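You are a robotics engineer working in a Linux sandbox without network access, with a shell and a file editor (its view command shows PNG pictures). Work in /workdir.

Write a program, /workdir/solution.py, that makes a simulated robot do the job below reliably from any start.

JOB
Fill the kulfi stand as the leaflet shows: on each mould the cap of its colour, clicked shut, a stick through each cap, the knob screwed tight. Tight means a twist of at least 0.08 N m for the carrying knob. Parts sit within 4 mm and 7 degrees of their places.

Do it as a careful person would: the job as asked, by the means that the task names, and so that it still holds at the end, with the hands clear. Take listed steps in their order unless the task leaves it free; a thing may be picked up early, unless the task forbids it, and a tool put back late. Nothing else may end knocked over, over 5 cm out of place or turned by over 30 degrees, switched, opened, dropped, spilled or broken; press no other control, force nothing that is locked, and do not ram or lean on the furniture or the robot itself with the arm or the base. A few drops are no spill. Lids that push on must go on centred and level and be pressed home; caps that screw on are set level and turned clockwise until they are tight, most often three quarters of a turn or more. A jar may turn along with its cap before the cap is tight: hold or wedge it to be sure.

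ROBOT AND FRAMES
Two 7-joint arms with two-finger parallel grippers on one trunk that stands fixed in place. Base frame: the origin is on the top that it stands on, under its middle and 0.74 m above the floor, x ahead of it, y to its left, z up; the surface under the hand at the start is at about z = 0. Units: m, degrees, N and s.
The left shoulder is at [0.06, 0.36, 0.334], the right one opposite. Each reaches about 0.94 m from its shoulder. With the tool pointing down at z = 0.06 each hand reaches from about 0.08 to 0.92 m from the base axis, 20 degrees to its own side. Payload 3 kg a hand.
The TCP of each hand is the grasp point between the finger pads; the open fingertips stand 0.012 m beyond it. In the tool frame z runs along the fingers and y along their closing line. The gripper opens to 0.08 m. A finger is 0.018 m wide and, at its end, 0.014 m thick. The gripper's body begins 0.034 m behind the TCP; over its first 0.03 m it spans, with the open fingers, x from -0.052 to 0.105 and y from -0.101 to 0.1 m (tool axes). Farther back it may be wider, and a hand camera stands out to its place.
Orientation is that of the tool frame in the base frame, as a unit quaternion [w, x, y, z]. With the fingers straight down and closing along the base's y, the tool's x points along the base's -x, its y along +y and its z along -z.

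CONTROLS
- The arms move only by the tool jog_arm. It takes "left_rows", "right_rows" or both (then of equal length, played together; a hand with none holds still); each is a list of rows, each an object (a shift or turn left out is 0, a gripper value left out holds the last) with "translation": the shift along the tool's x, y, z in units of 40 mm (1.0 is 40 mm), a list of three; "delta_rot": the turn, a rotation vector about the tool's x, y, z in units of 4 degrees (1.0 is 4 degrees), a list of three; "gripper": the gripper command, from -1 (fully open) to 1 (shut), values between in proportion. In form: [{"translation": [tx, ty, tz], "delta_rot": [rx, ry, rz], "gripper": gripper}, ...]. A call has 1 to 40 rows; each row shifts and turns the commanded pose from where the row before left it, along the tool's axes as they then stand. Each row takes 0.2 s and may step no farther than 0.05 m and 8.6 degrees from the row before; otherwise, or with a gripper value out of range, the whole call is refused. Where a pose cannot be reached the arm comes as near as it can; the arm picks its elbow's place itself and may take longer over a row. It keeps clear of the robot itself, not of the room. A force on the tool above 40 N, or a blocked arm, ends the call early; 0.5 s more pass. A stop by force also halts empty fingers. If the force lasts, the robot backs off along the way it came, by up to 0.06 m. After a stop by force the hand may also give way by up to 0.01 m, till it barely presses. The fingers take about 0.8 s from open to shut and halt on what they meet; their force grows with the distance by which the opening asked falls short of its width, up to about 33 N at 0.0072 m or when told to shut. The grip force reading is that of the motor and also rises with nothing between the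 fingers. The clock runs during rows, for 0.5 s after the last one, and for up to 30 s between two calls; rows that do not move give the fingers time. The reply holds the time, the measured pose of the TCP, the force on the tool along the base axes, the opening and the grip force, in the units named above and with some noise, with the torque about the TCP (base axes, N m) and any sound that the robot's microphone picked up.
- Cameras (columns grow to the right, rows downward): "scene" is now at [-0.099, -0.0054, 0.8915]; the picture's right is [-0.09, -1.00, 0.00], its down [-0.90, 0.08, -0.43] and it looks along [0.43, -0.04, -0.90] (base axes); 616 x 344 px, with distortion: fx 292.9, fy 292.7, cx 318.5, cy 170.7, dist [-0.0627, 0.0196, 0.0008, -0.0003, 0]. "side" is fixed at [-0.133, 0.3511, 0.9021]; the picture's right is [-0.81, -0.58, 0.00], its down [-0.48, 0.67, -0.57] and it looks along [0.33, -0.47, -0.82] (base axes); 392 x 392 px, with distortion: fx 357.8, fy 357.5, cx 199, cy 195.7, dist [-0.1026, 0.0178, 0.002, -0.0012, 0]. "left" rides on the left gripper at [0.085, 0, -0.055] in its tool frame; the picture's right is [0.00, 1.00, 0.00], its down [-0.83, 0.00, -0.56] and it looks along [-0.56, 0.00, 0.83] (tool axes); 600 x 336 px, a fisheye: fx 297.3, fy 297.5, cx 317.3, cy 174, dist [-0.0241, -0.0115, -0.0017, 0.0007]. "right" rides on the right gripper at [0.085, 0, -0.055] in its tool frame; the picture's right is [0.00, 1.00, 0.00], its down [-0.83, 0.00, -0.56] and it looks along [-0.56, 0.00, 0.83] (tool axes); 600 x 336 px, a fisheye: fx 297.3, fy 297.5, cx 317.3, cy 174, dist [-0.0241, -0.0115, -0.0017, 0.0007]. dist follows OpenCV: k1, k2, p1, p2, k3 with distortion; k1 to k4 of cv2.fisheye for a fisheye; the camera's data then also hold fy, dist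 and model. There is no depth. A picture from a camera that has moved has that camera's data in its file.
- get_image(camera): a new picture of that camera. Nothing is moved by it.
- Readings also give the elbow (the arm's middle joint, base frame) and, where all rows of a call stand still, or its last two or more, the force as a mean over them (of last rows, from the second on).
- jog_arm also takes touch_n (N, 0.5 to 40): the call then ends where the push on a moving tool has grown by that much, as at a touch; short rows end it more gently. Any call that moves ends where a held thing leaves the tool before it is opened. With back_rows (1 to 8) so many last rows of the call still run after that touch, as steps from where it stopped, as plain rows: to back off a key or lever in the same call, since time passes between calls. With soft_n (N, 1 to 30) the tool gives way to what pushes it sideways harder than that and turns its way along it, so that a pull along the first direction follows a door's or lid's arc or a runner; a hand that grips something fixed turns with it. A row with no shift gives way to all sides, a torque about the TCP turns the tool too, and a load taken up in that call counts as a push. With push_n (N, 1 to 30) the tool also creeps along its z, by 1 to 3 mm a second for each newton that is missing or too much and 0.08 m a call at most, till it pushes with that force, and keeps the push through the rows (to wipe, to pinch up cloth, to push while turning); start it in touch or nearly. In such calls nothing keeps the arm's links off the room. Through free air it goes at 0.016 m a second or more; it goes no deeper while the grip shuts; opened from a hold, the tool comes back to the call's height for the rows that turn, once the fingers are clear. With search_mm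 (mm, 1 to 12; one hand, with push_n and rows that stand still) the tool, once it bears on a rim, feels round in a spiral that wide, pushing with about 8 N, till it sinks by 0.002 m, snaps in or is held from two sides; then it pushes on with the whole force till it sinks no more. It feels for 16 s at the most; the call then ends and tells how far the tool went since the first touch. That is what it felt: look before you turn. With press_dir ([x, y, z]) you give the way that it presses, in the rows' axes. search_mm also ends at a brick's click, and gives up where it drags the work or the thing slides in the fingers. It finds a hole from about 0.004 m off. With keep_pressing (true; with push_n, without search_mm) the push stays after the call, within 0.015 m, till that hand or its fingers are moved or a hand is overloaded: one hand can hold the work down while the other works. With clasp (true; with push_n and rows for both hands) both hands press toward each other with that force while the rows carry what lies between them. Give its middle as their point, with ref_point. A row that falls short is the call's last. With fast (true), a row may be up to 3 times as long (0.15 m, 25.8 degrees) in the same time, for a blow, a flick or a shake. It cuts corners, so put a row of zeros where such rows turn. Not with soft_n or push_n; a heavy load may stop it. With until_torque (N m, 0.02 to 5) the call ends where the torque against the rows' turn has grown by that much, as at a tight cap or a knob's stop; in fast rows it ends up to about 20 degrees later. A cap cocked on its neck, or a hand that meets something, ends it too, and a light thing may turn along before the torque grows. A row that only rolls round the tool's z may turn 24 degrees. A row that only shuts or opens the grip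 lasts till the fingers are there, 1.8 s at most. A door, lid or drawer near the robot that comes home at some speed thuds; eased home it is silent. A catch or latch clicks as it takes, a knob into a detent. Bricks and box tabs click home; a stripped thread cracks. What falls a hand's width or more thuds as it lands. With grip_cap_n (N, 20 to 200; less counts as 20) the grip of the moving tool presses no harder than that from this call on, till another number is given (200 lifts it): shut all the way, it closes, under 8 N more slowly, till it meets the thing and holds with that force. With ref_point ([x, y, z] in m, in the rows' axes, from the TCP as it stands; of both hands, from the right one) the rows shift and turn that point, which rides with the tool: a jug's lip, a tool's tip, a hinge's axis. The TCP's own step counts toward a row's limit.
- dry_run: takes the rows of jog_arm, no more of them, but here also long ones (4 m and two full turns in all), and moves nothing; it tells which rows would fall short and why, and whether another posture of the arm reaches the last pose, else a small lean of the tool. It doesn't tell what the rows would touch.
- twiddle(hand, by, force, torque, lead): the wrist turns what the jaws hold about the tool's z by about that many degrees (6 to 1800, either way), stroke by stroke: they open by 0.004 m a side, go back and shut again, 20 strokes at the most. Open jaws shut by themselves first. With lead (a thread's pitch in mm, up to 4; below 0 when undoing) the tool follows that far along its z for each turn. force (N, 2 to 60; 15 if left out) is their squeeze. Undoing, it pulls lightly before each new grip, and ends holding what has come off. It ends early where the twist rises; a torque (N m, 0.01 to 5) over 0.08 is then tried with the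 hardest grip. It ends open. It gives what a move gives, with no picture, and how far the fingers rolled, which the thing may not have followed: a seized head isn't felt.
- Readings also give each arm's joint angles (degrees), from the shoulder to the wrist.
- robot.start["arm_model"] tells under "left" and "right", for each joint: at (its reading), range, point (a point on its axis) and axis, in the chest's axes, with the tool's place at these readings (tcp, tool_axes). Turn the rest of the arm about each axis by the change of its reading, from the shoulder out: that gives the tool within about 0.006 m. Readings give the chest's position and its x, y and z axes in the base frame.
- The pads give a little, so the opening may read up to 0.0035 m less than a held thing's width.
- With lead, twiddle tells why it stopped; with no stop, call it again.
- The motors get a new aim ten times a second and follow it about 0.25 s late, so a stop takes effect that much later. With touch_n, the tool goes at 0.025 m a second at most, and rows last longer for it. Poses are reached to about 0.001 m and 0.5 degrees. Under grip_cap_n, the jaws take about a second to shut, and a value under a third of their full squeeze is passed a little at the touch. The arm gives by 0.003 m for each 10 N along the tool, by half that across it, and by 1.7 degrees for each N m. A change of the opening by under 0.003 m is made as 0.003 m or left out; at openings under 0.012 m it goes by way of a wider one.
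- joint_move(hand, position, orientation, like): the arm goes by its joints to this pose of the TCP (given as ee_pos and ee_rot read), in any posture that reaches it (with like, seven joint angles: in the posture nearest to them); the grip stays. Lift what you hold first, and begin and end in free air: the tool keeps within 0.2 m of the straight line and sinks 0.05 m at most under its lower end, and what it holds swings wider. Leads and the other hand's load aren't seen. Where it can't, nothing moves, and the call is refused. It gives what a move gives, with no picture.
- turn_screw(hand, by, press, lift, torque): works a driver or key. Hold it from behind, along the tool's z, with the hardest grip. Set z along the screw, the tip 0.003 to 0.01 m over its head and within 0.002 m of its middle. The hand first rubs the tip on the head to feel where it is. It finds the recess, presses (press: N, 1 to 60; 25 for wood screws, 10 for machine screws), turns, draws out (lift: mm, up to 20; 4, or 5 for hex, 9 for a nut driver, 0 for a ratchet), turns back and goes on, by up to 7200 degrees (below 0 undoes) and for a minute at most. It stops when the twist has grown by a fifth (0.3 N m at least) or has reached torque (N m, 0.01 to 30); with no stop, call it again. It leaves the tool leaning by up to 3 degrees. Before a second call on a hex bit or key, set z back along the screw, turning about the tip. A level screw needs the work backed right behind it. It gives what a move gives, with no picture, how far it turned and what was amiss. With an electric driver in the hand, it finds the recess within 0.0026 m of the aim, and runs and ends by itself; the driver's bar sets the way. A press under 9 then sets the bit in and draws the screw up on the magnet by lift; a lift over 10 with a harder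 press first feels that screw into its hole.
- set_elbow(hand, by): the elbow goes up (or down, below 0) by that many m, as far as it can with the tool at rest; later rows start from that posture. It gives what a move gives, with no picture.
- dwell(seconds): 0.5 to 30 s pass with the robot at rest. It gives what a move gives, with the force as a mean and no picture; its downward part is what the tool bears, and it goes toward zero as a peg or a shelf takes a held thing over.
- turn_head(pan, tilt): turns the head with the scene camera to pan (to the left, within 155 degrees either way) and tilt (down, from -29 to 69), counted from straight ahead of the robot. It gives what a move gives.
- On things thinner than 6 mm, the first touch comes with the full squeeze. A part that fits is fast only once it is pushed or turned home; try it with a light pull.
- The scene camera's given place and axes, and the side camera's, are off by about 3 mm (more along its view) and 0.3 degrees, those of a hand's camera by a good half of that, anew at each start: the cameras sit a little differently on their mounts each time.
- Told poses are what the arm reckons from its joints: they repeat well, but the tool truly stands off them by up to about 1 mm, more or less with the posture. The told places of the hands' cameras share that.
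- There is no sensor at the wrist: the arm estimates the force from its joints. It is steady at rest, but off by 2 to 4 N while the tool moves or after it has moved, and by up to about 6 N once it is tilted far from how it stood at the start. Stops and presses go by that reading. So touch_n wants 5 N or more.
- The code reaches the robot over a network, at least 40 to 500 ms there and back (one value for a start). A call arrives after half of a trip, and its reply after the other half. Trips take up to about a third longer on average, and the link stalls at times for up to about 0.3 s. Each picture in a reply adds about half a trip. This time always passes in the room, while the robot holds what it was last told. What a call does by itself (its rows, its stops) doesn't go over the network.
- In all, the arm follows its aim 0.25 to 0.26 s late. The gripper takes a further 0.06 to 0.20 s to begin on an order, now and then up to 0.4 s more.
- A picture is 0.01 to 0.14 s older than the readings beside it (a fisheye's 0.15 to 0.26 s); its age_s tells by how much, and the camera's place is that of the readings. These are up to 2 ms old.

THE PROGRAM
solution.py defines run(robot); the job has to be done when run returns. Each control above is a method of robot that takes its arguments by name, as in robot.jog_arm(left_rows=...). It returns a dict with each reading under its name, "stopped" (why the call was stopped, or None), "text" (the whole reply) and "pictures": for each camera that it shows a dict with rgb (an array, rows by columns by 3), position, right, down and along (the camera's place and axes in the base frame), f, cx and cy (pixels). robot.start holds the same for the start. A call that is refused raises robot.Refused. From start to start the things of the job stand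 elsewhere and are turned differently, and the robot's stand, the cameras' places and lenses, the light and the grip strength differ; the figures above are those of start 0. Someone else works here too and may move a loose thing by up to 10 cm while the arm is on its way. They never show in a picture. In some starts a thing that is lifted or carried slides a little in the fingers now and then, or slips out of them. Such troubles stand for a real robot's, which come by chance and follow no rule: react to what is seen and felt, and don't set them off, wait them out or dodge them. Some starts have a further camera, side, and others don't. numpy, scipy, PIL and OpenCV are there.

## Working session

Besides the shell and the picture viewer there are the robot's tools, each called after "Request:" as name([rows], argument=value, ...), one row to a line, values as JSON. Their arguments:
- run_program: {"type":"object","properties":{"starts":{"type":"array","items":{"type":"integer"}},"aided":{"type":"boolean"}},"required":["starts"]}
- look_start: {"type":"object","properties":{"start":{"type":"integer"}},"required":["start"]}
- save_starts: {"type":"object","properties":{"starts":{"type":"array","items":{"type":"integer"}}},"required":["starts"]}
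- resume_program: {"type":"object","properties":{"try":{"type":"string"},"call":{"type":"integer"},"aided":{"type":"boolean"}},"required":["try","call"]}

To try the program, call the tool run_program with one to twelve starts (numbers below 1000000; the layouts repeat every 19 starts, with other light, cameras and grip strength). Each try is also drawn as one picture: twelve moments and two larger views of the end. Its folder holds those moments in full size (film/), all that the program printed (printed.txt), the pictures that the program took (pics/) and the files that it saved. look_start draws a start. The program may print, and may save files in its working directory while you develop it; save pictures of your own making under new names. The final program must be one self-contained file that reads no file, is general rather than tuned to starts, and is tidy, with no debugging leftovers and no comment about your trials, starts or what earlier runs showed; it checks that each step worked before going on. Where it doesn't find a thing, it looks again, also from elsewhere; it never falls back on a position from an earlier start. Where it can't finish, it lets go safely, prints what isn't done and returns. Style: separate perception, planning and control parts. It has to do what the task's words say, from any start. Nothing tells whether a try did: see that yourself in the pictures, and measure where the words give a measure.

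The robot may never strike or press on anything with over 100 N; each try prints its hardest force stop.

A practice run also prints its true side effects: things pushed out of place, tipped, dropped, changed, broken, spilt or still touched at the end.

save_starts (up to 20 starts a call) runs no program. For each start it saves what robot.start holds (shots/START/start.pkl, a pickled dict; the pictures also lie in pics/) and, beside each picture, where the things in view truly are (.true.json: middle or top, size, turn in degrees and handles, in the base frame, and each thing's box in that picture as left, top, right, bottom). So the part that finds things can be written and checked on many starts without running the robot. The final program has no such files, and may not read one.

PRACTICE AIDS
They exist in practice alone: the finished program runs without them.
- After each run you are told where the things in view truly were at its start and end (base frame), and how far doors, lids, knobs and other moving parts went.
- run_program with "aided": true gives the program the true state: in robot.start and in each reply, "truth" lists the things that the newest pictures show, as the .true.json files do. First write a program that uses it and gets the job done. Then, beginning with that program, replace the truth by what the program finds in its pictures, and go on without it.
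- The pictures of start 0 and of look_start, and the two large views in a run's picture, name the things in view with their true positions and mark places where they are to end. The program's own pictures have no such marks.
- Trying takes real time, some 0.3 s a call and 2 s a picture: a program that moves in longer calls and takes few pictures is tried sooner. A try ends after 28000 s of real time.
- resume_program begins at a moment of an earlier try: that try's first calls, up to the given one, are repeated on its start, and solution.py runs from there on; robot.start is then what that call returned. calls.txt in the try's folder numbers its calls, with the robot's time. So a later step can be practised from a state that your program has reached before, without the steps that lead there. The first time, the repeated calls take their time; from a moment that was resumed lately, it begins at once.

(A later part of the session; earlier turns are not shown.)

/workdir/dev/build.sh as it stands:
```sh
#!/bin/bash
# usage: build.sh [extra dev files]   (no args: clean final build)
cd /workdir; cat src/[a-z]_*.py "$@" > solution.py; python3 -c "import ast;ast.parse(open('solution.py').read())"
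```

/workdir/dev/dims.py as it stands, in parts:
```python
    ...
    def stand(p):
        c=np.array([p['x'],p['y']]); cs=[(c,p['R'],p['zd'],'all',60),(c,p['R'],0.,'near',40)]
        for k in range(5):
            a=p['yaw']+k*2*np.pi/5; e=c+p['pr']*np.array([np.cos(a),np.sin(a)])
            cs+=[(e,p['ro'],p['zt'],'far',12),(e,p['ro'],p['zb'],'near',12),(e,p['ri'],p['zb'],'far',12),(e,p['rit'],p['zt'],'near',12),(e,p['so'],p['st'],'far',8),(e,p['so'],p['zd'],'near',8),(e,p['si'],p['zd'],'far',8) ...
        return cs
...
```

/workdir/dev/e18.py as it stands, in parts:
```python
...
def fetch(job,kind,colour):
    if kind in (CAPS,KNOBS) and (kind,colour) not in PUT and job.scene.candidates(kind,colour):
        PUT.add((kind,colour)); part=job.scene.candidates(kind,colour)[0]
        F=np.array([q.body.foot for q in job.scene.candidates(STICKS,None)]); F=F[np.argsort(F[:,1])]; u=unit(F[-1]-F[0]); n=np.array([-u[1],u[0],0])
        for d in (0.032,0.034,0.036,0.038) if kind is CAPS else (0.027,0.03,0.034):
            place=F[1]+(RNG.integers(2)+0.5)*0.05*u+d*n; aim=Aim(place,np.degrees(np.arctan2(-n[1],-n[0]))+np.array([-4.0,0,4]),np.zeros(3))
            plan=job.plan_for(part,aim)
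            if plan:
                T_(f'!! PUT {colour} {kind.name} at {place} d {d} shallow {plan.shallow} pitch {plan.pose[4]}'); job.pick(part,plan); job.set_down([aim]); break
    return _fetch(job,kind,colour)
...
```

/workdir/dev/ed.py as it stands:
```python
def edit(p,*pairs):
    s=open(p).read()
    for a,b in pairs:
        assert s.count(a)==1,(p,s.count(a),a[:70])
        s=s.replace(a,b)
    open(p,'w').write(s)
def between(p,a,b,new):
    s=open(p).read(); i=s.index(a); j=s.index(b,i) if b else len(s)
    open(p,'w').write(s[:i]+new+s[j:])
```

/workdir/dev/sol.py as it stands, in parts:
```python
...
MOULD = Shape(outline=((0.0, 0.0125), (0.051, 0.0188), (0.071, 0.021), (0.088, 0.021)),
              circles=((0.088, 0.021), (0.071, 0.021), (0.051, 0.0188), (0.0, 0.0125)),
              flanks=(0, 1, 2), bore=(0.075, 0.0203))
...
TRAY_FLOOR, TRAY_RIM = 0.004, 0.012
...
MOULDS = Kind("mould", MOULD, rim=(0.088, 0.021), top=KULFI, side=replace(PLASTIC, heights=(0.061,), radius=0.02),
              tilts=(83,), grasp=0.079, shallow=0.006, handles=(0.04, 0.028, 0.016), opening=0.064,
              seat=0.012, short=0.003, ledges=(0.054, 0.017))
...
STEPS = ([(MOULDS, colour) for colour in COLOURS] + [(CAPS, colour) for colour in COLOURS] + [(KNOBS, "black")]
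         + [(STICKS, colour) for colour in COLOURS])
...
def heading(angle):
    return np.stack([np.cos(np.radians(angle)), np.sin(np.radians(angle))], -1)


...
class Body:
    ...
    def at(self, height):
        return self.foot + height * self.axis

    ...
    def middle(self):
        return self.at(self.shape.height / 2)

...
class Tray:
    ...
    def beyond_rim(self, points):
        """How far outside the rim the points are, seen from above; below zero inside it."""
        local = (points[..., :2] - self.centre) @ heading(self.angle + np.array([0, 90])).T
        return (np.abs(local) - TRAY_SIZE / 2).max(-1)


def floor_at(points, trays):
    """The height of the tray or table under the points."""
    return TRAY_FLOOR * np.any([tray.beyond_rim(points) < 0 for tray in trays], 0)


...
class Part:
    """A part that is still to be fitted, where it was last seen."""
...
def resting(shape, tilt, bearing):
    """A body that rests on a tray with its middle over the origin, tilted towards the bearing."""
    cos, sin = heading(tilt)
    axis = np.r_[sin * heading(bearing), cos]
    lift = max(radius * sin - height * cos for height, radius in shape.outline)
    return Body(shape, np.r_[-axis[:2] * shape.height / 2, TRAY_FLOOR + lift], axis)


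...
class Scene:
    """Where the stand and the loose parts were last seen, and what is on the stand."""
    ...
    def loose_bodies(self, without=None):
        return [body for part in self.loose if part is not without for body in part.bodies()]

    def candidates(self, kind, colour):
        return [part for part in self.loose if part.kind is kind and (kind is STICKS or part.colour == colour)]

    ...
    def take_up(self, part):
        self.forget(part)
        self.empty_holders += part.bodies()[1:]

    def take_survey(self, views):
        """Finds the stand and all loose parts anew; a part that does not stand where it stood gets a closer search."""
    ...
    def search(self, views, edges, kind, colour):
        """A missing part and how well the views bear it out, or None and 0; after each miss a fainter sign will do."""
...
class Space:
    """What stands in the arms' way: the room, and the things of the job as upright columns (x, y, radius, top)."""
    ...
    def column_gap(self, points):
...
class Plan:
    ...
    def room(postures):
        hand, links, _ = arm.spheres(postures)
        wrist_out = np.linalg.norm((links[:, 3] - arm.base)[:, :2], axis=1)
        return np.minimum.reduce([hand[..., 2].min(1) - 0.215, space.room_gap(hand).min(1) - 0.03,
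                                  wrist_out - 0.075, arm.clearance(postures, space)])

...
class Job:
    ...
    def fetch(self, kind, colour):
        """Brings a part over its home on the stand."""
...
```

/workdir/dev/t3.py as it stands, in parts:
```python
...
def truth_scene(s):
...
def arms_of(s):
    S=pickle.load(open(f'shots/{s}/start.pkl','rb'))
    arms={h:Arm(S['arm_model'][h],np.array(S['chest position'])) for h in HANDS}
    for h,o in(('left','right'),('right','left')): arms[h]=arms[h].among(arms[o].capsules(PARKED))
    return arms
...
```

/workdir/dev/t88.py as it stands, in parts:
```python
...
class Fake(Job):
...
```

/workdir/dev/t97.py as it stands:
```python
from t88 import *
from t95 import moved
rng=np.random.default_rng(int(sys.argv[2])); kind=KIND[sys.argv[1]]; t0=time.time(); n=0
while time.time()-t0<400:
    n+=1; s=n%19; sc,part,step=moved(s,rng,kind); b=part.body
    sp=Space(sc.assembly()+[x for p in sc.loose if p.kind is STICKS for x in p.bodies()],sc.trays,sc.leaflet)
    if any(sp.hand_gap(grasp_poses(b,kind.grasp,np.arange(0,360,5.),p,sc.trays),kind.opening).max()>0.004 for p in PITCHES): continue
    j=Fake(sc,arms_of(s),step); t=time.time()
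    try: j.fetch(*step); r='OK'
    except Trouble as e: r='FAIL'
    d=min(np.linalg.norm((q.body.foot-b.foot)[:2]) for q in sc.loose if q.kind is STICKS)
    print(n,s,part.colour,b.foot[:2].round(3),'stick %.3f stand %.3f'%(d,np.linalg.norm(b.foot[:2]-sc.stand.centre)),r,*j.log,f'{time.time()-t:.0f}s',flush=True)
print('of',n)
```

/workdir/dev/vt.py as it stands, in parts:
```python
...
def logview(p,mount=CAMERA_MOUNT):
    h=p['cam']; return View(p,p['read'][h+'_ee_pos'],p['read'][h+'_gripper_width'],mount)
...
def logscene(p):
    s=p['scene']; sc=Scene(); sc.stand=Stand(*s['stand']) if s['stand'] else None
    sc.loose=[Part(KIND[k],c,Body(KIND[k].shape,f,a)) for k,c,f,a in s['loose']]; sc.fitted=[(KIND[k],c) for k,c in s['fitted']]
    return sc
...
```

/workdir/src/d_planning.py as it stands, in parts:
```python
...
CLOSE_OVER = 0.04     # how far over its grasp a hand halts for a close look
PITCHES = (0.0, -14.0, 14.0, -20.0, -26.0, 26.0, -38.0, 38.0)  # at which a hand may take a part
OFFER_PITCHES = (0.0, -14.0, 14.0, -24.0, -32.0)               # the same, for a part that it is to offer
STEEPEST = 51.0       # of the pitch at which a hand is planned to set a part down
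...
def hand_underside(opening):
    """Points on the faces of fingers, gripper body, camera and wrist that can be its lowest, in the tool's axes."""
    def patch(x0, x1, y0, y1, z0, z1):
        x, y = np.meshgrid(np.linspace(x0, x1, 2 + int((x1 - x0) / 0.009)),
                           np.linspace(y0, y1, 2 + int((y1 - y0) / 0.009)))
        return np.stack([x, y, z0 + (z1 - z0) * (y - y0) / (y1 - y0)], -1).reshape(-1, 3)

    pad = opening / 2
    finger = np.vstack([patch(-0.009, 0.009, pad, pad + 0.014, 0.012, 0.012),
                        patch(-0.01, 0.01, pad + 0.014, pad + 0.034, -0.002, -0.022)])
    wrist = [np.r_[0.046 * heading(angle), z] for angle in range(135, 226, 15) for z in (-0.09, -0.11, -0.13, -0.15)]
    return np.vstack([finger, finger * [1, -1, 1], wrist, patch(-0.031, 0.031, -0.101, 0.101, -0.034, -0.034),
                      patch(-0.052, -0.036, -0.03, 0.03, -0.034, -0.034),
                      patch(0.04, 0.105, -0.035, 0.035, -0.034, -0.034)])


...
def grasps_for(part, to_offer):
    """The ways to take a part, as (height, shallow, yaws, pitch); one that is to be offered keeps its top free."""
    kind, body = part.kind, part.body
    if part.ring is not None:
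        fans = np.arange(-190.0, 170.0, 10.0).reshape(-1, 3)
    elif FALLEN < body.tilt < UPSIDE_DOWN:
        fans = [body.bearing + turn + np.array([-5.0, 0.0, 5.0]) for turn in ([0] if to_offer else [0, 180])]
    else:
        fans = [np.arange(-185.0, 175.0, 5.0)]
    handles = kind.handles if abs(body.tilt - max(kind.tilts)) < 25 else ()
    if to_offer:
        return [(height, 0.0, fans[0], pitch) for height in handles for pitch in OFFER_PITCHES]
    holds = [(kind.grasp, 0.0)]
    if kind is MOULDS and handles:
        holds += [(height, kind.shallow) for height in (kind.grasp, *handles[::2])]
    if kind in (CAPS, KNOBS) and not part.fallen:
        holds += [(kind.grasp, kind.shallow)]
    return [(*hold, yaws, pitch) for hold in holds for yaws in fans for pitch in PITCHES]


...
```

```bash
cd /workdir; export OMP_NUM_THREADS=1 OPENBLAS_NUM_THREADS=1; sed -i 's/^PITCHES = (0.0, -14.0, 14.0, -20.0, -26.0, 26.0, -38.0, 38.0)  # at which/PITCHES = (0.0, -14.0, 14.0, -20.0, -26.0, 26.0, -32.0, -38.0, 38.0)  # at which/; s/^OFFER_PITCHES = (0.0, -14.0, 14.0, -24.0, -32.0)               #/OFFER_PITCHES = (0.0, -14.0, 14.0, -24.0, -32.0)                      #/' src/d_planning.py; sed -n 14,15p src/d_planning.py; sed -i 's/    if any(sp.hand_gap(grasp_poses(b,kind.grasp,np.arange(0,360,5.),p,sc.trays),kind.opening).max()>0.004 for p in PITCHES): continue/    if any(sp.hand_gap(grasp_poses(b,kind.grasp,np.arange(0,360,5.),p,sc.trays),kind.opening).max()>0.004 for p in PITCHES if p!=-32): continue/' dev/t97.py
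(timeout 560 python3 dev/t97.py knob 1 > /tmp/a1.txt 2>&1 &) ; sleep 3; timeout 560 python3 dev/t97.py cap 0 > /tmp/a2.txt; sleep 15; for f in /tmp/a1.txt /tmp/a2.txt; do grep -c OK $f; grep "FAIL\|^of" $f; done
```

```text
PITCHES = (0.0, -14.0, 14.0, -20.0, -26.0, 26.0, -32.0, -38.0, 38.0)  # at which a hand may take a part
OFFER_PITCHES = (0.0, -14.0, 14.0, -24.0, -32.0)                      # the same, for a part that it is to offer
53
98 3 black [ 0.438 -0.427] stick 0.032 stand 0.372 FAIL 16s
158 6 black [ 0.425 -0.376] stick 0.033 stand 0.394 FAIL 15s
265 18 black [ 0.406 -0.433] stick 0.033 stand 0.347 FAIL 15s
280 14 black [ 0.399 -0.434] stick 0.032 stand 0.349 FAIL 14s
318 14 black [ 0.396 -0.447] stick 0.040 stand 0.362 FAIL 15s
341 18 black [ 0.394 -0.488] stick 0.037 stand 0.402 FAIL 15s
399 0 black [ 0.424 -0.466] stick 0.033 stand 0.396 FAIL 13s
429 11 black [ 0.41  -0.359] stick 0.035 stand 0.385 FAIL 16s
436 18 black [ 0.395 -0.485] stick 0.038 stand 0.399 FAIL 16s
452 15 black [ 0.431 -0.432] stick 0.036 stand 0.377 FAIL 17s
455 18 black [ 0.397 -0.469] stick 0.036 stand 0.383 FAIL 17s
464 8 black [ 0.421 -0.431] stick 0.040 stand 0.370 FAIL 18s
474 18 black [ 0.401 -0.485] stick 0.033 stand 0.399 FAIL 15s
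495 1 black [ 0.417 -0.376] stick 0.031 stand 0.378 FAIL 16s
521 8 black [ 0.428 -0.379] stick 0.033 stand 0.318 FAIL 16s
550 18 black [ 0.396 -0.439] stick 0.038 stand 0.353 FAIL 17s
586 16 black [ 0.413 -0.252] stick 0.034 stand 0.379 FAIL 17s
609 1 black [ 0.417 -0.334] stick 0.031 stand 0.336 FAIL 17s
630 3 black [ 0.436 -0.44 ] stick 0.034 stand 0.385 FAIL 17s
838 2 black [ 0.421 -0.42 ] stick 0.037 stand 0.333 FAIL 17s
860 5 black [ 0.413 -0.371] stick 0.034 stand 0.392 FAIL 18s
of 860
102
267 1 pink [ 0.435 -0.129] stick 0.078 stand 0.135 FAIL 9s
354 12 pink [ 0.384 -0.055] stick 0.095 stand 0.127 FAIL 11s
742 1 pink [ 0.433 -0.127] stick 0.081 stand 0.132 FAIL 8s
851 15 pink [ 0.415 -0.177] stick 0.096 stand 0.122 FAIL 8s
1530 10 pink [ 0.368 -0.01 ] stick 0.084 stand 0.122 FAIL 14s
of 2524
```

```bash
cd /workdir; sed -i 's/for d in (0.032,0.034,0.036,0.038) if kind is CAPS else (0.027,0.03,0.034)/for d in (0.027,0.029,0.032,0.034,0.036,0.038)[RNG.integers(3):] if kind is CAPS else (0.025,0.027,0.03,0.034)/' dev/e18.py; dev/build.sh dev/harness.py dev/e18.py
```

```text
(no output)
```

Request:
run_program(starts=[155,157,163,165], aided=true)

```text
start 155: the program ran to its end; ended at 1337 s after 668 calls; force stops 0; side effects: none; picture: runs/049_start155/film.png
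truly, at the start (base frame, m): kulfi stand middle [0.401, -0.057, 0.074], turned -78.0 degrees; mango mould middle [0.288, 0.137, 0.048], turned -87.0 degrees; bamboo stick middle [0.459, -0.258, 0.074], turned -88.0 degrees; pista mould middle [0.419, 0.304, 0.048], turned -87.0 degrees; bamboo stick middle [0.461, -0.308, 0.074], turned -88.0 degrees; rose mould middle [0.359, 0.211, 0.048], turned -87.0 degrees; bamboo stick middle [0.462, -0.358, 0.074], turned -88.0 degrees; malai mould middle [0.425, 0.135, 0.048], turned -46.0 degrees; bamboo stick middle [0.464, -0.408, 0.074], turned -88.0 degrees; jamun mould middle [0.289, 0.252, 0.048], turned -43.0 degrees; bamboo stick middle [0.465, -0.458, 0.074], turned -88.0 degrees; yellow mould cap middle [0.362, -0.341, 0.016], turned -88.0 degrees; green mould cap middle [0.272, -0.349, 0.016], turned -88.0 degrees; pink mould cap middle [0.364, -0.256, 0.016], turned -88.0 degrees; white mould cap middle [0.274, -0.264, 0.016], turned -88.0 degrees; purple mould cap middle [0.279, -0.434, 0.016], turned -88.0 degrees
truly, at the end (base frame, m): kulfi stand middle [0.401, -0.057, 0.074], turned -78.0 degrees; mango mould middle [0.338, -0.071, 0.056], turned -90.0 degrees; bamboo stick middle [0.339, -0.071, 0.086], turned -33.0 degrees; pista mould middle [0.394, -0.121, 0.056], turned -93.0 degrees; bamboo stick middle [0.46, -0.083, 0.086], turned -68.0 degrees; rose mould middle [0.46, -0.084, 0.056], turned -81.0 degrees; bamboo stick middle [0.37, -0.002, 0.086], turned -84.0 degrees; malai mould middle [0.444, -0.01, 0.056], turned -43.0 degrees; bamboo stick middle [0.445, -0.01, 0.086], turned 3.0 degrees; jamun mould middle [0.369, -0.002, 0.056], turned -99.0 degrees; bamboo stick middle [0.395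, -0.122, 0.086], turned -81.0 degrees; yellow mould cap middle [0.338, -0.071, 0.102], turned -112.0 degrees; green mould cap middle [0.394, -0.121, 0.102], turned 152.0 degrees; pink mould cap middle [0.46, -0.084, 0.102], turned 97.0 degrees; white mould cap middle [0.444, -0.01, 0.102], turned 27.0 degrees; purple mould cap middle [0.369, -0.002, 0.102], turned -36.0 degrees
pink cap: the pink cap is not where it was; looking again
black knob: there is no way to take the black knob; looking again

start 157: the program ran to its end; ended at 1660 s after 827 calls; force stops 0; side effects: none; picture: runs/049_start157/film.png
truly, at the start (base frame, m): kulfi stand middle [0.423, 0.021, 0.074], turned 101.0 degrees; mango mould middle [0.299, 0.209, 0.048], turned -87.0 degrees; bamboo stick middle [0.436, -0.197, 0.074], turned -90.0 degrees; pista mould middle [0.432, 0.375, 0.048], turned -87.0 degrees; bamboo stick middle [0.436, -0.247, 0.074], turned -90.0 degrees; rose mould middle [0.371, 0.282, 0.048], turned -87.0 degrees; bamboo stick middle [0.436, -0.297, 0.074], turned -90.0 degrees; malai mould middle [0.476, 0.178, 0.048], turned -129.0 degrees; bamboo stick middle [0.436, -0.347, 0.074], turned -90.0 degrees; jamun mould middle [0.259, 0.427, 0.048], turned -124.0 degrees; bamboo stick middle [0.436, -0.397, 0.074], turned -90.0 degrees; yellow mould cap middle [0.336, -0.276, 0.016], turned -90.0 degrees; green mould cap middle [0.246, -0.281, 0.016], turned -90.0 degrees; pink mould cap middle [0.342, -0.191, 0.016], turned -90.0 degrees; white mould cap middle [0.252, -0.196, 0.016], turned -90.0 degrees; purple mould cap middle [0.251, -0.366, 0.016], turned -90.0 degrees
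truly, at the end (base frame, m): kulfi stand middle [0.423, 0.02, 0.074], turned 101.0 degrees; mango mould middle [0.365, 0.047, 0.056], turned -100.0 degrees; bamboo stick middle [0.365, 0.047, 0.086], turned -70.0 degrees; pista mould middle [0.379, -0.027, 0.056], turned -86.0 degrees; bamboo stick middle [0.38, -0.027, 0.086], turned -88.0 degrees; rose mould middle [0.454, -0.036, 0.056], turned -58.0 degrees; bamboo stick middle [0.485, 0.033, 0.086], turned -34.0 degrees; malai mould middle [0.485, 0.033, 0.056], turned -158.0 degrees; bamboo stick middle [0.431, 0.083, 0.086], turned -67.0 degrees; jamun mould middle [0.431, 0.084, 0.056], turned 7.0 degrees; bamboo stick middle [0.454, -0.037, 0.086], turned -91.0 degrees; yellow mould cap middle [0.365, 0.047, 0.102], turned -71.0 degrees; green mould cap middle [0.379, -0.027, 0.102], turned 116.0 degrees; pink mould cap middle [0.454, -0.036, 0.102], turned 74.0 degrees; white mould cap middle [0.485, 0.033, 0.102], turned -62.0 degrees; purple mould cap middle [0.431, 0.084, 0.102], turned -56.0 degrees
green cap: the fingers met something beside the green cap; looking again
black knob: there is no way to take the black knob; looking again
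black knob: there is no way to take the black knob; looking again
black knob: there is no way to take the black knob; looking again
black knob: there is no way to take the black knob; looking again
black knob: there is no way to take the black knob; looking again
black knob: there is no way to take the black knob; looking again
black knob: there is no way to take the black knob; looking again
black knob: there is no way to take the black knob; looking again
black knob: there is no way to take the black knob; looking again
Not done: black knob (there is no way to take the black knob)

start 163: the program ran to its end; ended at 1612 s after 888 calls; force stops 0; side effects: none; picture: runs/049_start163/film.png
truly, at the start (base frame, m): kulfi stand middle [0.392, 0.026, 0.074], turned 103.0 degrees; mango mould middle [0.303, 0.215, 0.048], turned -90.0 degrees; bamboo stick middle [0.427, -0.18, 0.074], turned -87.0 degrees; pista mould middle [0.443, 0.375, 0.048], turned -90.0 degrees; bamboo stick middle [0.429, -0.23, 0.074], turned -87.0 degrees; rose mould middle [0.378, 0.285, 0.048], turned -90.0 degrees; bamboo stick middle [0.432, -0.28, 0.074], turned -87.0 degrees; malai mould middle [0.447, 0.222, 0.048], turned 71.0 degrees; bamboo stick middle [0.435, -0.33, 0.074], turned -87.0 degrees; jamun mould middle [0.246, 0.353, 0.048], turned -174.0 degrees; bamboo stick middle [0.438, -0.38, 0.074], turned -87.0 degrees; yellow mould cap middle [0.331, -0.266, 0.016], turned -87.0 degrees; green mould cap middle [0.242, -0.276, 0.016], turned -87.0 degrees; pink mould cap middle [0.332, -0.18, 0.016], turned -87.0 degrees; white mould cap middle [0.242, -0.19, 0.016], turned -87.0 degrees; purple mould cap middle [0.251, -0.36, 0.016], turned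 -87.0 degrees
truly, at the end (base frame, m): kulfi stand middle [0.392, 0.026, 0.074], turned 103.0 degrees; mango mould middle [0.333, 0.051, 0.056], turned -99.0 degrees; bamboo stick middle [0.334, 0.05, 0.086], turned -64.0 degrees; pista mould middle [0.351, -0.022, 0.056], turned -85.0 degrees; bamboo stick middle [0.35, -0.023, 0.086], turned -96.0 degrees; rose mould middle [0.426, -0.03, 0.056], turned -89.0 degrees; bamboo stick middle [0.398, 0.09, 0.086], turned -65.0 degrees; malai mould middle [0.455, 0.04, 0.056], turned 18.0 degrees; bamboo stick middle [0.426, -0.03, 0.086], turned -85.0 degrees; jamun mould middle [0.398, 0.09, 0.056], turned -117.0 degrees; bamboo stick middle [0.455, 0.041, 0.086], turned -73.0 degrees; yellow mould cap middle [0.333, 0.051, 0.102], turned -68.0 degrees; green mould cap middle [0.351, -0.022, 0.102], turned 123.0 degrees; pink mould cap middle [0.426, -0.03, 0.102], turned 85.0 degrees; white mould cap middle [0.455, 0.04, 0.102], turned -79.0 degrees; purple mould cap middle [0.398, 0.09, 0.102], turned -68.0 degrees
white mould: the right hand was stopped: stopped in row 4 (right hand): the held thing left the tool; the commanded pose is now the measured one; looking again
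purple mould: the right hand was stopped: stopped in row 4 (right hand): the held thing left the tool; the commanded pose is now the measured one; looking again
green cap: the fingers met something beside the green cap; looking again
black knob: there is no way to take the black knob; looking again
black knob: there is no way to take the black knob; looking again
black knob: there is no way to take the black knob; looking again
black knob: there is no way to take the black knob; looking again
black knob: there is no way to take the black knob; looking again
black knob: there is no way to take the black knob; looking again
black knob: there is no way to take the black knob; looking again
black knob: there is no way to take the black knob; looking again
black knob: there is no way to take the black knob; looking again
Not done: black knob (there is no way to take the black knob)

start 165: the program ran to its end; ended at 1496 s after 831 calls; force stops 0; side effects: none; picture: runs/049_start165/film.png
truly, at the start (base frame, m): kulfi stand middle [0.405, 0.063, 0.074], turned 72.0 degrees; mango mould middle [0.293, 0.273, 0.048], turned -87.0 degrees; bamboo stick middle [0.46, -0.137, 0.074], turned -89.0 degrees; pista mould middle [0.425, 0.44, 0.048], turned -87.0 degrees; bamboo stick middle [0.461, -0.187, 0.074], turned -89.0 degrees; rose mould middle [0.364, 0.347, 0.048], turned -87.0 degrees; bamboo stick middle [0.463, -0.237, 0.074], turned -89.0 degrees; malai mould middle [0.413, 0.265, 0.048], turned -131.0 degrees; bamboo stick middle [0.464, -0.287, 0.074], turned -89.0 degrees; jamun mould middle [0.321, 0.409, 0.048], turned 135.0 degrees; bamboo stick middle [0.465, -0.337, 0.074], turned -89.0 degrees; yellow mould cap middle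 [0.362, -0.22, 0.016], turned -89.0 degrees; green mould cap middle [0.272, -0.227, 0.016], turned -89.0 degrees; pink mould cap middle [0.365, -0.135, 0.016], turned -89.0 degrees; white mould cap middle [0.275, -0.142, 0.016], turned -89.0 degrees; purple mould cap middle [0.279, -0.312, 0.016], turned -89.0 degrees
truly, at the end (base frame, m): kulfi stand middle [0.405, 0.063, 0.074], turned 72.0 degrees; mango mould middle [0.344, 0.042, 0.056], turned -104.0 degrees; bamboo stick middle [0.368, 0.115, 0.086], turned -71.0 degrees; pista mould middle [0.405, -0.002, 0.056], turned 146.0 degrees; bamboo stick middle [0.466, 0.043, 0.086], turned -61.0 degrees; rose mould middle [0.466, 0.042, 0.056], turned -90.0 degrees; bamboo stick middle [0.442, 0.114, 0.086], turned -81.0 degrees; malai mould middle [0.442, 0.114, 0.056], turned -114.0 degrees; bamboo stick middle [0.405, -0.002, 0.086], turned -90.0 degrees; jamun mould middle [0.367, 0.115, 0.056], turned -26.0 degrees; bamboo stick middle [0.344, 0.041, 0.086], turned -26.0 degrees; yellow mould cap middle [0.344, 0.042, 0.102], turned -105.0 degrees; green mould cap middle [0.405, -0.002, 0.102], turned 23.0 degrees; pink mould cap middle [0.466, 0.042, 0.102], turned 109.0 degrees; white mould cap middle [0.442, 0.114, 0.102], turned 30.0 degrees; purple mould cap middle [0.367, 0.115, 0.102], turned -30.0 degrees
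black knob: there is no way to take the black knob; looking again
black knob: there is no way to take the black knob; looking again
black knob: there is no way to take the black knob; looking again
black knob: there is no way to take the black knob; looking again
black knob: there is no way to take the black knob; looking again
black knob: there is no way to take the black knob; looking again
black knob: there is no way to take the black knob; looking again
black knob: there is no way to take the black knob; looking again
black knob: there is no way to take the black knob; looking again
yellow stick: the right hand was stopped: stopped in row 4 (right hand): the held thing left the tool; the commanded pose is now the measured one; looking again
Not done: black knob (there is no way to take the black knob)
```

```bash
cd /workdir; for s in 155 157 163 165; do echo == $s; grep -n "!! " runs/049_start$s/trace.txt | grep -v "mould\|stick" | sed 's/!! //; s/shallow/sh/' | cut -c1-90 | tr '\n' ';'; echo; done; grep -n "truth: .*stick\|truth: stick" runs/049_start1{55,57,63,65}/trace.txt | head -8
```

```text
== 155
13:joint_move was refused: it found no way there; nothing moved;248:GRASP yellow cap sh 0.0 pitch 0.0 cost 1.6;303:PUT green cap at [ 0.4308 -0.3359  0.004 ] d 0.029 sh 0.0135 pitch -32.0;304:GRASP green cap sh 0.0135 pitch -32.0 cost 11.8;332:GRASP green cap sh 0.0135 pitch -32.0 cost 10.7;384:PUT pink cap at [ 0.4328 -0.3358  0.004 ] d 0.027 sh 0.0135 pitch -32.0;385:GRASP pink cap sh 0.0135 pitch -32.0 cost 10.4;399:the pink cap is not where it was;418:GRASP pink cap sh 0.0 pitch 0.0 cost 1.9;472:PUT white cap at [ 0.4278 -0.336   0.004 ] d 0.032 sh 0.0135 pitch -26.0;473:GRASP white cap sh 0.0135 pitch -26.0 cost 8.6;501:GRASP white cap sh 0.0135 pitch -32.0 cost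 10.1;551:PUT purple cap at [ 0.4328 -0.3358  0.004 ] d 0.027 sh 0.0135 pitch -32.0;552:GRASP purple cap sh 0.0135 pitch -32.0 cost 9.7;579:GRASP purple cap sh 0.0135 pitch -32.0 cost 10.4;629:PUT black knob at [ 0.4348 -0.3358  0.004 ] d 0.025 sh 0.011 pitch -32.0;630:GRASP black knob sh 0.011 pitch -32.0 cost 7.8;656:there is no way to take the black knob;674:GRASP black knob sh 0.011 pitch -32.0 cost 9.9;
== 157
14:joint_move was refused: it found no way there; nothing moved;257:GRASP yellow cap sh 0.0 pitch 0.0 cost 1.5;311:PUT green cap at [ 0.407 -0.323  0.004] d 0.027 sh 0.0135 pitch -32.0;312:GRASP green cap sh 0.0135 pitch -32.0 cost 10.8;324:the fingers met something beside the green cap;343:GRASP green cap sh 0.0 pitch 0.0 cost 3.1;395:PUT pink cap at [ 0.4073 -0.3207  0.004 ] d 0.027 sh 0.0135 pitch -32.0;396:GRASP pink cap sh 0.0135 pitch -32.0 cost 10.1;423:GRASP pink cap sh 0.0135 pitch -32.0 cost 10.7;483:PUT white cap at [ 0.4023 -0.3207  0.004 ] d 0.032 sh 0.0135 pitch -26.0;484:GRASP white cap sh 0.0135 pitch -26.0 cost 8.7;512:GRASP white cap sh 0.0135 pitch -32.0 cost 9.8;540:GRASP white cap sh 0.0 pitch 0.0 cost 1.4;594:PUT purple cap at [ 0.4073 -0.3207  0.004 ] d 0.027 sh 0.0135 pitch -32.0;595:GRASP purple cap sh 0.0135 pitch -32.0 cost 11.1;627:GRASP purple cap sh 0.0135 pitch -32.0 cost 10.4;678:PUT black knob at [ 0.4098 -0.2708  0.004 ] d 0.025 sh 0.011 pitch -32.0;679:GRASP black knob sh 0.011 pitch -32.0 cost 7.8;706:there is no way to take the black knob;724:there is no way to take the black knob;741:there is no way to take the black knob;758:there is no way to take the black knob;775:there is no way to take the black knob;792:there is no way to take the black knob;809:there is no way to take the black knob;826:there is no way to take the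 black knob;843:there is no way to take the black knob;
== 163
13:joint_move was refused: it found no way there; nothing moved;199:the right hand was stopped: stopped in row 4 (right hand): the held thing left the too;284:the right hand was stopped: stopped in row 4 (right hand): the held thing left the too;352:GRASP yellow cap sh 0.0 pitch 0.0 cost 1.6;407:PUT green cap at [ 0.4006 -0.2589  0.004 ] d 0.029 sh 0.0135 pitch -32.0;408:GRASP green cap sh 0.0135 pitch -32.0 cost 12.2;420:the fingers met something beside the green cap;439:GRASP green cap sh 0.0 pitch 0.0 cost 3.2;501:PUT pink cap at [ 0.4036 -0.3088  0.004 ] d 0.029 sh 0.0135 pitch -32.0;502:GRASP pink cap sh 0.0135 pitch -32.0 cost 10.7;529:GRASP pink cap sh 0.0135 pitch -32.0 cost 10.6;580:PUT white cap at [ 0.4026 -0.2588  0.004 ] d 0.027 sh 0.0135 pitch -32.0;581:GRASP white cap sh 0.0135 pitch -32.0 cost 10.8;608:GRASP white cap sh 0.0135 pitch -32.0 cost 10.9;659:PUT purple cap at [ 0.4036 -0.3088  0.004 ] d 0.029 sh 0.0135 pitch -32.0;660:GRASP purple cap sh 0.0135 pitch -32.0 cost 10.8;687:GRASP purple cap sh 0.0135 pitch -32.0 cost 10.4;737:PUT black knob at [ 0.4075 -0.3085  0.004 ] d 0.025 sh 0.011 pitch -32.0;738:GRASP black knob sh 0.011 pitch -32.0 cost 7.8;766:there is no way to take the black knob;785:there is no way to take the black knob;802:there is no way to take the black knob;819:there is no way to take the black knob;836:there is no way to take the black knob;853:there is no way to take the black knob;870:there is no way to take the black knob;887:there is no way to take the black knob;904:there is no way to take the black knob;
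== 165
15:joint_move was refused: it found no way there; nothing moved;266:GRASP yellow cap sh 0.0 pitch 0.0 cost 1.5;319:PUT green cap at [ 0.4348 -0.2118  0.004 ] d 0.027 sh 0.0135 pitch -32.0;320:GRASP green cap sh 0.0135 pitch -32.0 cost 10.4;347:GRASP green cap sh 0.0135 pitch -32.0 cost 11.0;399:PUT pink cap at [ 0.4298 -0.212   0.004 ] d 0.032 sh 0.0135 pitch -26.0;400:GRASP pink cap sh 0.0135 pitch -26.0 cost 9.0;429:GRASP pink cap sh 0.0135 pitch -32.0 cost 10.3;480:PUT white cap at [ 0.4343 -0.2619  0.004 ] d 0.029 sh 0.0135 pitch -32.0;481:GRASP white cap sh 0.0135 pitch -32.0 cost 10.9;509:GRASP white cap sh 0.0135 pitch -32.0 cost 10.4;559:PUT purple cap at [ 0.4363 -0.2618  0.004 ] d 0.027 sh 0.0135 pitch -32.0;560:GRASP purple cap sh 0.0135 pitch -32.0 cost 9.7;587:GRASP purple cap sh 0.0135 pitch -32.0 cost 14.0;641:PUT black knob at [ 0.4383 -0.2618  0.004 ] d 0.025 sh 0.011 pitch -32.0;642:GRASP black knob sh 0.011 pitch -32.0 cost 7.5;668:there is no way to take the black knob;686:there is no way to take the black knob;703:there is no way to take the black knob;720:there is no way to take the black knob;737:there is no way to take the black knob;754:there is no way to take the black knob;771:there is no way to take the black knob;788:there is no way to take the black knob;805:there is no way to take the black knob;835:the right hand was stopped: stopped in row 4 (right hand): the held thing left the too;
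```

```bash
cd /workdir; sed -n 319,324p runs/049_start157/trace.txt | cut -c1-330; sed -n 415,420p runs/049_start163/trace.txt | cut -c1-330; echo; sed -n 404,409p runs/049_start157/trace.txt | cut -c1-250; export OMP_NUM_THREADS=1; python3 - <<'E'
import pickle,numpy as np
R=pickle.load(open('dev/room.pkl','rb'))
for s in (5,11): print(R.get(s))
E
```

```text
      fit track_part n1 r10 support 0.35 foot [ 0.2463 -0.2811  0.004 ] moved [-0.9  2.3  0. ] turn [0. 0. 0.]
225 t435.9 l jog t_rows=2 ouch_n=7.0 [ 0.2515 -0.2855  0.0727] [140.  -31.8] F[ 0.3 -0.2  0.5] w0.0684 q[42,74,52,58,-31,92,-136]  
   picture 39 green-cap sight<grasp
      fit track_part n1 r10 support 0.38 foot [ 0.2465 -0.2815  0.004 ] moved [0.4 0.2 0. ] turn [0. 0. 0.]
228 t440.1 l jog t_rows=2 ouch_n=7.0 [ 0.2524 -0.2863  0.0411] [140.  -31.7] F[0.9 0.3 0.2] w0.0684 q[42,78,53,56,-34,90,-136]  ["stopped in row 2 (left hand): the force on the tool changed by as much as was asked; the commanded pose now lies on the row's line,as far along as the tool got"]
!! the fingers met something beside the green cap
      fit track_part n1 r10 support 0.38 foot [ 0.2417 -0.2753  0.004 ] moved [-0.7  1.7  0. ] turn [0. 0. 0.]
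311 t562.2 l jog t_rows=2 ouch_n=7.0 [ 0.2471 -0.2795  0.0724] [140.  -32.2] F[ 0.1 -2.7 -1.6] w0.0684 q[35,84,72,60,-51,98,-129]  
   picture 57 green-cap sight<grasp
      fit track_part n1 r10 support 0.49 foot [ 0.2419 -0.2755  0.004 ] moved [0.1 0.2 0. ] turn [0. 0. 0.]
314 t565.8 l jog t_rows=2 ouch_n=7.0 [ 0.247  -0.2803  0.0422] [140. -32.] F[ 0.  -1.6 -1.9] w0.0684 q[36,86,70,59,-51,96,-130]  ["stopped in row 2 (left hand): the force on the tool changed by as much as was asked; the commanded pose now lies on the row's line,as far along as the tool got"]
!! the fingers met something beside the green cap

293 t566.6 l jog t_rows=2 ouch_n=7.0 [ 0.3368 -0.1851  0.0728] [-50.2 -31.8] F[-0.4 -0.7 -0.1] w0.0675 q[90,38,-34,125,-47,-15,67]  
   picture 52 pink-cap sight<grasp
      fit track_part n1 r10 support 0.32 foot [ 0.3411 -0.1896  0.004 ] moved [-1.  -0.3  0. ] turn [0. 0. 0.]
296 t570.7 l jog t_rows=2 ouch_n=7.0 [ 0.3367 -0.184   0.0326] [-50.2 -31.8] F[-1.1  0.6 -0.8] w0.0675 q[93,48,-38,122,-47,-21,72]  
297 t572.3 l jog t_rows=1 [ 0.3367 -0.1839  0.0325] [-50.2 -31.8] F[-1.1  0.4 -0.8] w0.0152 q[93,47,-38,122,-47,-21,72]  
298 t574.2 l jog t_rows=6 [ 0.3376 -0.1841  0.1995] [-50.1 -31.7] F[-1.   1.  -0.6] w0.0152 q[66,15,-8,131,-44,4,52]  
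([(array([ 0.35 , -0.294]), np.float64(0.0)), (array([0.374, 0.3  ]), np.float64(1.5))], array([0.55 , 0.008]))
([(array([ 0.346, -0.284]), np.float64(3.0)), (array([0.382, 0.304]), np.float64(0.0))], array([0.55 , 0.008]))
```

```bash
cd /workdir; export OMP_NUM_THREADS=1 OPENBLAS_NUM_THREADS=1; python3 - <<'E'
import sys; sys.path.insert(0,'dev')
from ed import *
edit('src/d_planning.py',
("""    return np.vstack([finger, finger * [1, -1, 1], wrist, patch(-0.031, 0.031, -0.101, 0.101, -0.034, -0.034),
                      patch(-0.052, -0.036, -0.03, 0.03, -0.034, -0.034),
                      patch(0.04, 0.105, -0.035, 0.035, -0.034, -0.034)])
""","""    camera = [patch(x, 0.105, -0.035, 0.035, z, z) for x, z in ((0.04, -0.034), (0.105, -0.048), (0.105, -0.062))]
    return np.vstack([finger, finger * [1, -1, 1], *wrist, *camera, patch(-0.031, 0.031, -0.101, 0.101, -0.034, -0.034),
                      patch(-0.052, -0.036, -0.03, 0.03, -0.034, -0.034)])
"""))
E
cat > dev/t98.py <<'E'
# all places where moulds came to lie in logged runs
from vt import *
import re
N=dict(mango='yellow',pista='green',rose='pink',malai='white',jamun='purple'); out=[]
for f in sorted(glob.glob('runs/04[0-9]_*/log.pkl')):
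    run=f.split('/')[1]; L=pickle.load(open(f,'rb')); P=open(f'runs/{run}/printed.txt').read(); seen={}
    for i,p in enumerate(L):
        for x in p['read'].get('truth',[]):
            n=x['name'].split()[0]
            if n in N and x['tilt']>25 and x['centre'][2]<0.05 and 'survey' in p['tag'] and n not in seen: seen[n]=(i,x)
    for n,(i,x) in seen.items():
        bad=f'Not done: {N[n]} mould' in P; s=L[i]['scene']; out.append((run,N[n],x,s,bad))
        if bad: print(run,N[n],x['centre'],x['tilt'],x['yaw'],'stand',s['stand'][0].round(3),'d %.3f'%np.linalg.norm(s['stand'][0]-x['centre'][:2]),len(s['fitted']),re.search(f'Not done: {N[n]} mould (.*)',P)[1][:30])
print(len(out)); pickle.dump(out,open('dev/lying.pkl','wb'))
print(np.array([[*x['centre'][:2]] for _,_,x,_,_ in out if x['centre'][0]>0.47 or x['centre'][0]<0.17]).tolist())
E
timeout 570 python3 dev/t98.py
```

```text
045_start136 pink [0.371, 0.261, 0.021] 83 -42.0 stand [ 0.401 -0.06 ] d 0.322 2 (jog_arm was refused: row 1 st
045_start142 pink [0.407, 0.229, 0.021] 83 -128.0 stand [0.421 0.008] d 0.221 2 (jog_arm was refused: row 1 st
046_start132 purple [-0.004, 0.063, 0.017] 83 86.0 stand [ 0.404 -0.088] d 0.435 0 (the mould is not to be seen)
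046_start136 white [0.415, 0.044, 0.035] 55 -19.0 stand [ 0.398 -0.058] d 0.103 0 (the mould is not to be seen)
046_start143 yellow [0.222, 0.184, 0.017] 83 -25.0 stand [0.338 0.108] d 0.139 0 (there is no way to take the y
046_start143 pink [0.415, 0.219, 0.017] 83 53.0 stand [0.338 0.108] d 0.135 0 (there is no way to take the p
047_start143 pink [0.354, 0.198, 0.039] 45 24.0 stand [0.34  0.108] d 0.091 1 (there is no way to take the p
047_start143 white [0.394, 0.312, 0.021] 83 -82.0 stand [0.338 0.108] d 0.212 1 (there is no way to the mould)
047_start147 yellow [0.344, 0.001, 0.038] 47 163.0 stand [ 0.332 -0.092] d 0.094 0 (there is no way to take the y
047_start149 yellow [0.088, 0.214, 0.017] 83 121.0 stand [0.35 0.12] d 0.278 0 (the mould is not to be seen)
047_start149 white [0.433, 0.207, 0.017] 83 -129.0 stand [0.351 0.123] d 0.118 2 (there is no way to take the w
047_start151 white [0.499, -0.003, 0.017] 83 -173.0 stand [ 0.404 -0.085] d 0.126 3 (there is no way to take the w
047_start151 purple [0.081, 0.208, 0.017] 83 33.0 stand [ 0.402 -0.088] d 0.437 3 (the mould is not to be seen)
047_start152 purple [0.054, 0.19, 0.017] 83 97.0 stand [ 0.341 -0.078] d 0.393 3 (the mould is not to be seen)
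047_start153 white [0.439, 0.09, 0.037] 49 126.0 stand [0.401 0.001] d 0.097 3 (there is no way to the mould)
62
[[0.157, 0.194], [0.51, 0.073], [-0.004, 0.063], [0.481, 0.333], [0.481, 0.173], [0.49, 0.196], [0.088, 0.214], [0.499, -0.003], [0.081, 0.208], [0.49, -0.089], [0.054, 0.19]]
```

```bash
cd /workdir; export OMP_NUM_THREADS=1 OPENBLAS_NUM_THREADS=1; sed -n 30,34p dev/vt.py | cut -c1-200; cat > dev/t99.py <<'E'
# scenes (as the program saw them) of the moulds that could not be taken
from t88 import *
CASES=[('046_start143','yellow'),('046_start143','pink'),('047_start149','white'),('047_start151','white'),('047_start143','pink'),('047_start147','yellow'),('047_start153','white')]
def cases():
    import os
    if not os.path.exists('dev/cases.pkl'):
        out=[]
        for run,c in CASES:
            L=pickle.load(open(f'runs/{run}/log.pkl','rb')); first=Scene(); first.take_survey([logview(p,p['mount']) for p in L if 'survey' in p['tag']][:6])
            ps=[p for p in L if any(k=='mould' and col==c and a[2]<0.95 for k,col,f,a in p['scene']['loose'])]
            out.append((run,c,dict(scene=ps[-1]['scene']),[(t.centre,t.angle) for t in first.trays],first.leaflet))
        pickle.dump(out,open('dev/cases.pkl','wb'))
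    for run,c,p,trays,leaf in pickle.load(open('dev/cases.pkl','rb')):
        sc=logscene(p); sc.trays=[Tray(*t) for t in trays]; sc.leaflet=leaf; yield run,c,sc,int(run.split('start')[1])%19
if __name__=='__main__':
    for run,c,sc,s in list(cases())[int(sys.argv[1]):int(sys.argv[2])]:
        b=sc.candidates(MOULDS,c)[0].body; j=Fake(sc,arms_of(s),(MOULDS,c)); t=time.time()
        try: j.fetch(MOULDS,c); r='OK'
        except Trouble as e: r='FAIL'
        print(run,c,b.middle.round(3),round(b.tilt),round(b.bearing),sc.stand.centre.round(3),[k[1][0] for k in sc.fitted if k[0] is MOULDS],len(sc.fitted),r,*j.log,f'{time.time()-t:.0f}s',flush=True)
E
python3 - <<'E'
import sys; sys.path.insert(0,'dev')
from ed import *
edit('src/d_planning.py',("    handles = kind.handles if abs(body.tilt - max(kind.tilts)) < 25 else ()\n","    handles = kind.handles if abs(body.tilt - max(kind.tilts)) < 55 else ()\n"))
E
timeout 570 python3 dev/t99.py 0 7
```

```text
    sc.loose=[Part(KIND[k],c,Body(KIND[k].shape,f,a)) for k,c,f,a in s['loose']]; sc.fitted=[(KIND[k],c) for k,c in s['fitted']]
    return sc
def logheld(p,v):
    h=p['scene']['held']
    return [] if not h else [Body(KIND[h[0]].shape,h[2],h[3]).moved((v.tool,v.tcp))]
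046_start143 yellow [0.22  0.183 0.017] 83 -119 [0.34  0.108] ['g', 'w', 'p'] 3 FAIL 15s
046_start143 pink [0.412 0.217 0.018] 84 -39 [0.341 0.108] ['g', 'w', 'p'] 3 FAIL 12s
047_start149 white [0.432 0.205 0.017] 84 -49 [0.351 0.122] ['g', 'p', 'p'] 3 FAIL 12s
047_start151 white [ 0.497 -0.006  0.018] 84 -82 [ 0.403 -0.086] ['y', 'g', 'p'] 3 FAIL 9s
047_start143 pink [0.353 0.197 0.04 ] 45 -79 [0.338 0.108] ['g', 'y'] 2 OK stand:pm/h79s6p0 take-upright 5s
047_start147 yellow [ 0.342 -0.001  0.038] 47 -100 [ 0.332 -0.092] ['g', 'p'] 2 OK take 7s
047_start153 white [0.438 0.088 0.039] 48 -100 [0.4 0. ] ['y', 'g', 'p'] 3 OK take 9s
```

```bash
cd /workdir; export OMP_NUM_THREADS=1 OPENBLAS_NUM_THREADS=1; cat > dev/t100.py <<'E'
from t99 import *
def go(sc,s,c):
    j=Fake(sc,arms_of(s),(MOULDS,c)); j.faults={}
    try: j.fetch(MOULDS,c); r='OK'
    except Trouble as e: r='FAIL'
    return r+' '+' '.join(j.log)
def near_stand(seed):
    rng=np.random.default_rng(seed)
    while True:
        s=rng.integers(19); sc=truth_scene(s); k=rng.integers(5)
        for kd,c in STEPS[:k]:
            p=sc.candidates(kd,c)[0]; sc.take_up(p); sc.fitted.append((kd,c))
        part=sc.candidates(*STEPS[k])[0]; sc.take_up(part)
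        a=rng.uniform(10,170); at=sc.stand.centre+rng.uniform(0.108,0.145)*heading(a)
        b=resting(MOULD,83,a+rng.choice([90,-90])+rng.normal(0,25)); b.foot=b.foot+np.r_[at,floor_at(at,sc.trays)-TRAY_FLOOR]
        pts=b.at(np.linspace(0,0.088,8)[:,None])
        if np.linalg.norm(pts[:,:2]-sc.stand.centre,axis=1).min()<0.106 or pts[:,0].max()>sc.leaflet[0]-0.015: continue
        if min(np.abs(t.beyond_rim(pts)).min() for t in sc.trays)<0.013: continue
        if Space(sc.loose_bodies()).column_gap(pts*[1,1,0]).min()<0.018: continue
        sc.loose.append(Part(MOULDS,part.colour,b)); yield f'L{s}',part.colour,sc,s
if __name__=='__main__':
    import copy; t0=time.time()
    for run,c,sc,s in list(cases())[:4] if sys.argv[1]=='real' else near_stand(int(sys.argv[1])):
        if time.time()-t0>480: break
        b=sc.candidates(MOULDS,c)[0].body; sc2=copy.copy(sc); sc2.loose=list(sc.loose); sc2.fitted=[]; n=len(sc.fitted); r=go(sc,s,c)
        print(run,c[0],b.middle[:2].round(3),'st %.3f'%np.linalg.norm(b.middle[:2]-sc.stand.centre),n,r,'| bare:',go(sc2,s,c) if r[0]=='F' and n else '',flush=True)
E
(timeout 570 python3 dev/t100.py 1 > /tmp/a1.txt 2>&1 &) ; sleep 3; timeout 200 python3 dev/t100.py real; timeout 370 python3 dev/t100.py 2 > /tmp/a2.txt; sleep 5; cat /tmp/a1.txt /tmp/a2.txt | grep -c . ;  cat /tmp/a1.txt /tmp/a2.txt | grep FAIL | cut -c1-110
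```

```text
046_start143 y [0.22  0.183] st 0.141 3 FAIL  | bare: FAIL 
046_start143 p [0.412 0.217] st 0.130 3 FAIL  | bare: FAIL 
047_start149 w [0.432 0.205] st 0.116 3 FAIL  | bare: OK lay:wm/h79s6p0 take
047_start151 w [ 0.497 -0.006] st 0.123 3 FAIL  | bare: FAIL 
42
L18 p [ 0.305 -0.011] st 0.123 4 FAIL  | bare: FAIL 
L1 y [0.318 0.099] st 0.128 0 FAIL stand:wm/h79s0p0 | bare: 
L6 y [0.402 0.128] st 0.113 0 FAIL stand:wm/h79s0p0 | bare: 
L5 y [0.293 0.058] st 0.135 0 FAIL  | bare: 
L8 y [0.395 0.064] st 0.125 0 FAIL stand:wm/h79s0p0 | bare: 
L1 w [0.371 0.116] st 0.118 3 FAIL  | bare: FAIL 
L6 y [0.515 0.071] st 0.140 0 FAIL  | bare: 
L16 g [0.416 0.209] st 0.108 1 FAIL stand:wm/h79s0p0 | bare: FAIL stand:wm/h79s0p0
L0 p [0.231 0.007] st 0.141 2 FAIL  | bare: OK lay:pm/h79s6p0 take
L15 w [0.504 0.017] st 0.122 3 FAIL  | bare: FAIL 
L0 w [ 0.438 -0.003] st 0.123 3 FAIL  | bare: FAIL 
L14 p [ 0.411 -0.002] st 0.118 4 FAIL  | bare: OK lay:pm/h79s6p0 take
L1 p [0.342 0.098] st 0.113 4 FAIL  | bare: FAIL 
L2 y [ 0.454 -0.012] st 0.119 0 FAIL  | bare: 
L13 p [0.409 0.179] st 0.116 2 FAIL stand:wm/h79s0p0 | bare: FAIL stand:wm/h79s0p0
L17 p [0.267 0.083] st 0.119 2 FAIL  | bare: FAIL 
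L14 p [ 0.216 -0.058] st 0.123 4 FAIL  | bare: OK stand:pm/h79s6p-32 take-upright
L12 p [0.457 0.131] st 0.135 4 FAIL  | bare: OK lay:pm/h79s6p0 take
L15 g [0.48  0.062] st 0.138 1 FAIL stand:wm/h79s0p0 | bare: FAIL stand:wm/h79s0p0
L1 p [0.485 0.073] st 0.110 4 FAIL  | bare: FAIL 
L3 w [0.381 0.055] st 0.114 3 FAIL  | bare: FAIL 
L10 w [0.44  0.159] st 0.112 3 FAIL  | bare: FAIL 
L8 p [0.304 0.016] st 0.126 2 FAIL  | bare: OK lay:pm/h16s6p38 take
L14 g [ 0.425 -0.021] st 0.115 1 FAIL stand:wm/h79s0p0 | bare: FAIL stand:wm/h79s0p0
L1 p [0.36  0.122] st 0.127 2 FAIL stand:wm/h79s0p0 | bare: FAIL stand:wm/h79s0p0
L18 y [0.386 0.022] st 0.110 0 FAIL stand:wm/h79s0p0 | bare: 
L9 p [0.344 0.084] st 0.108 4 FAIL  | bare: FAIL 
L7 w [0.452 0.127] st 0.113 3 FAIL  | bare: FAIL 
L8 p [0.288 0.01 ] st 0.137 4 FAIL  | bare: OK lay:pm/h16s6p38 take
L14 p [ 0.244 -0.007] st 0.123 2 FAIL  | bare: FAIL 
```

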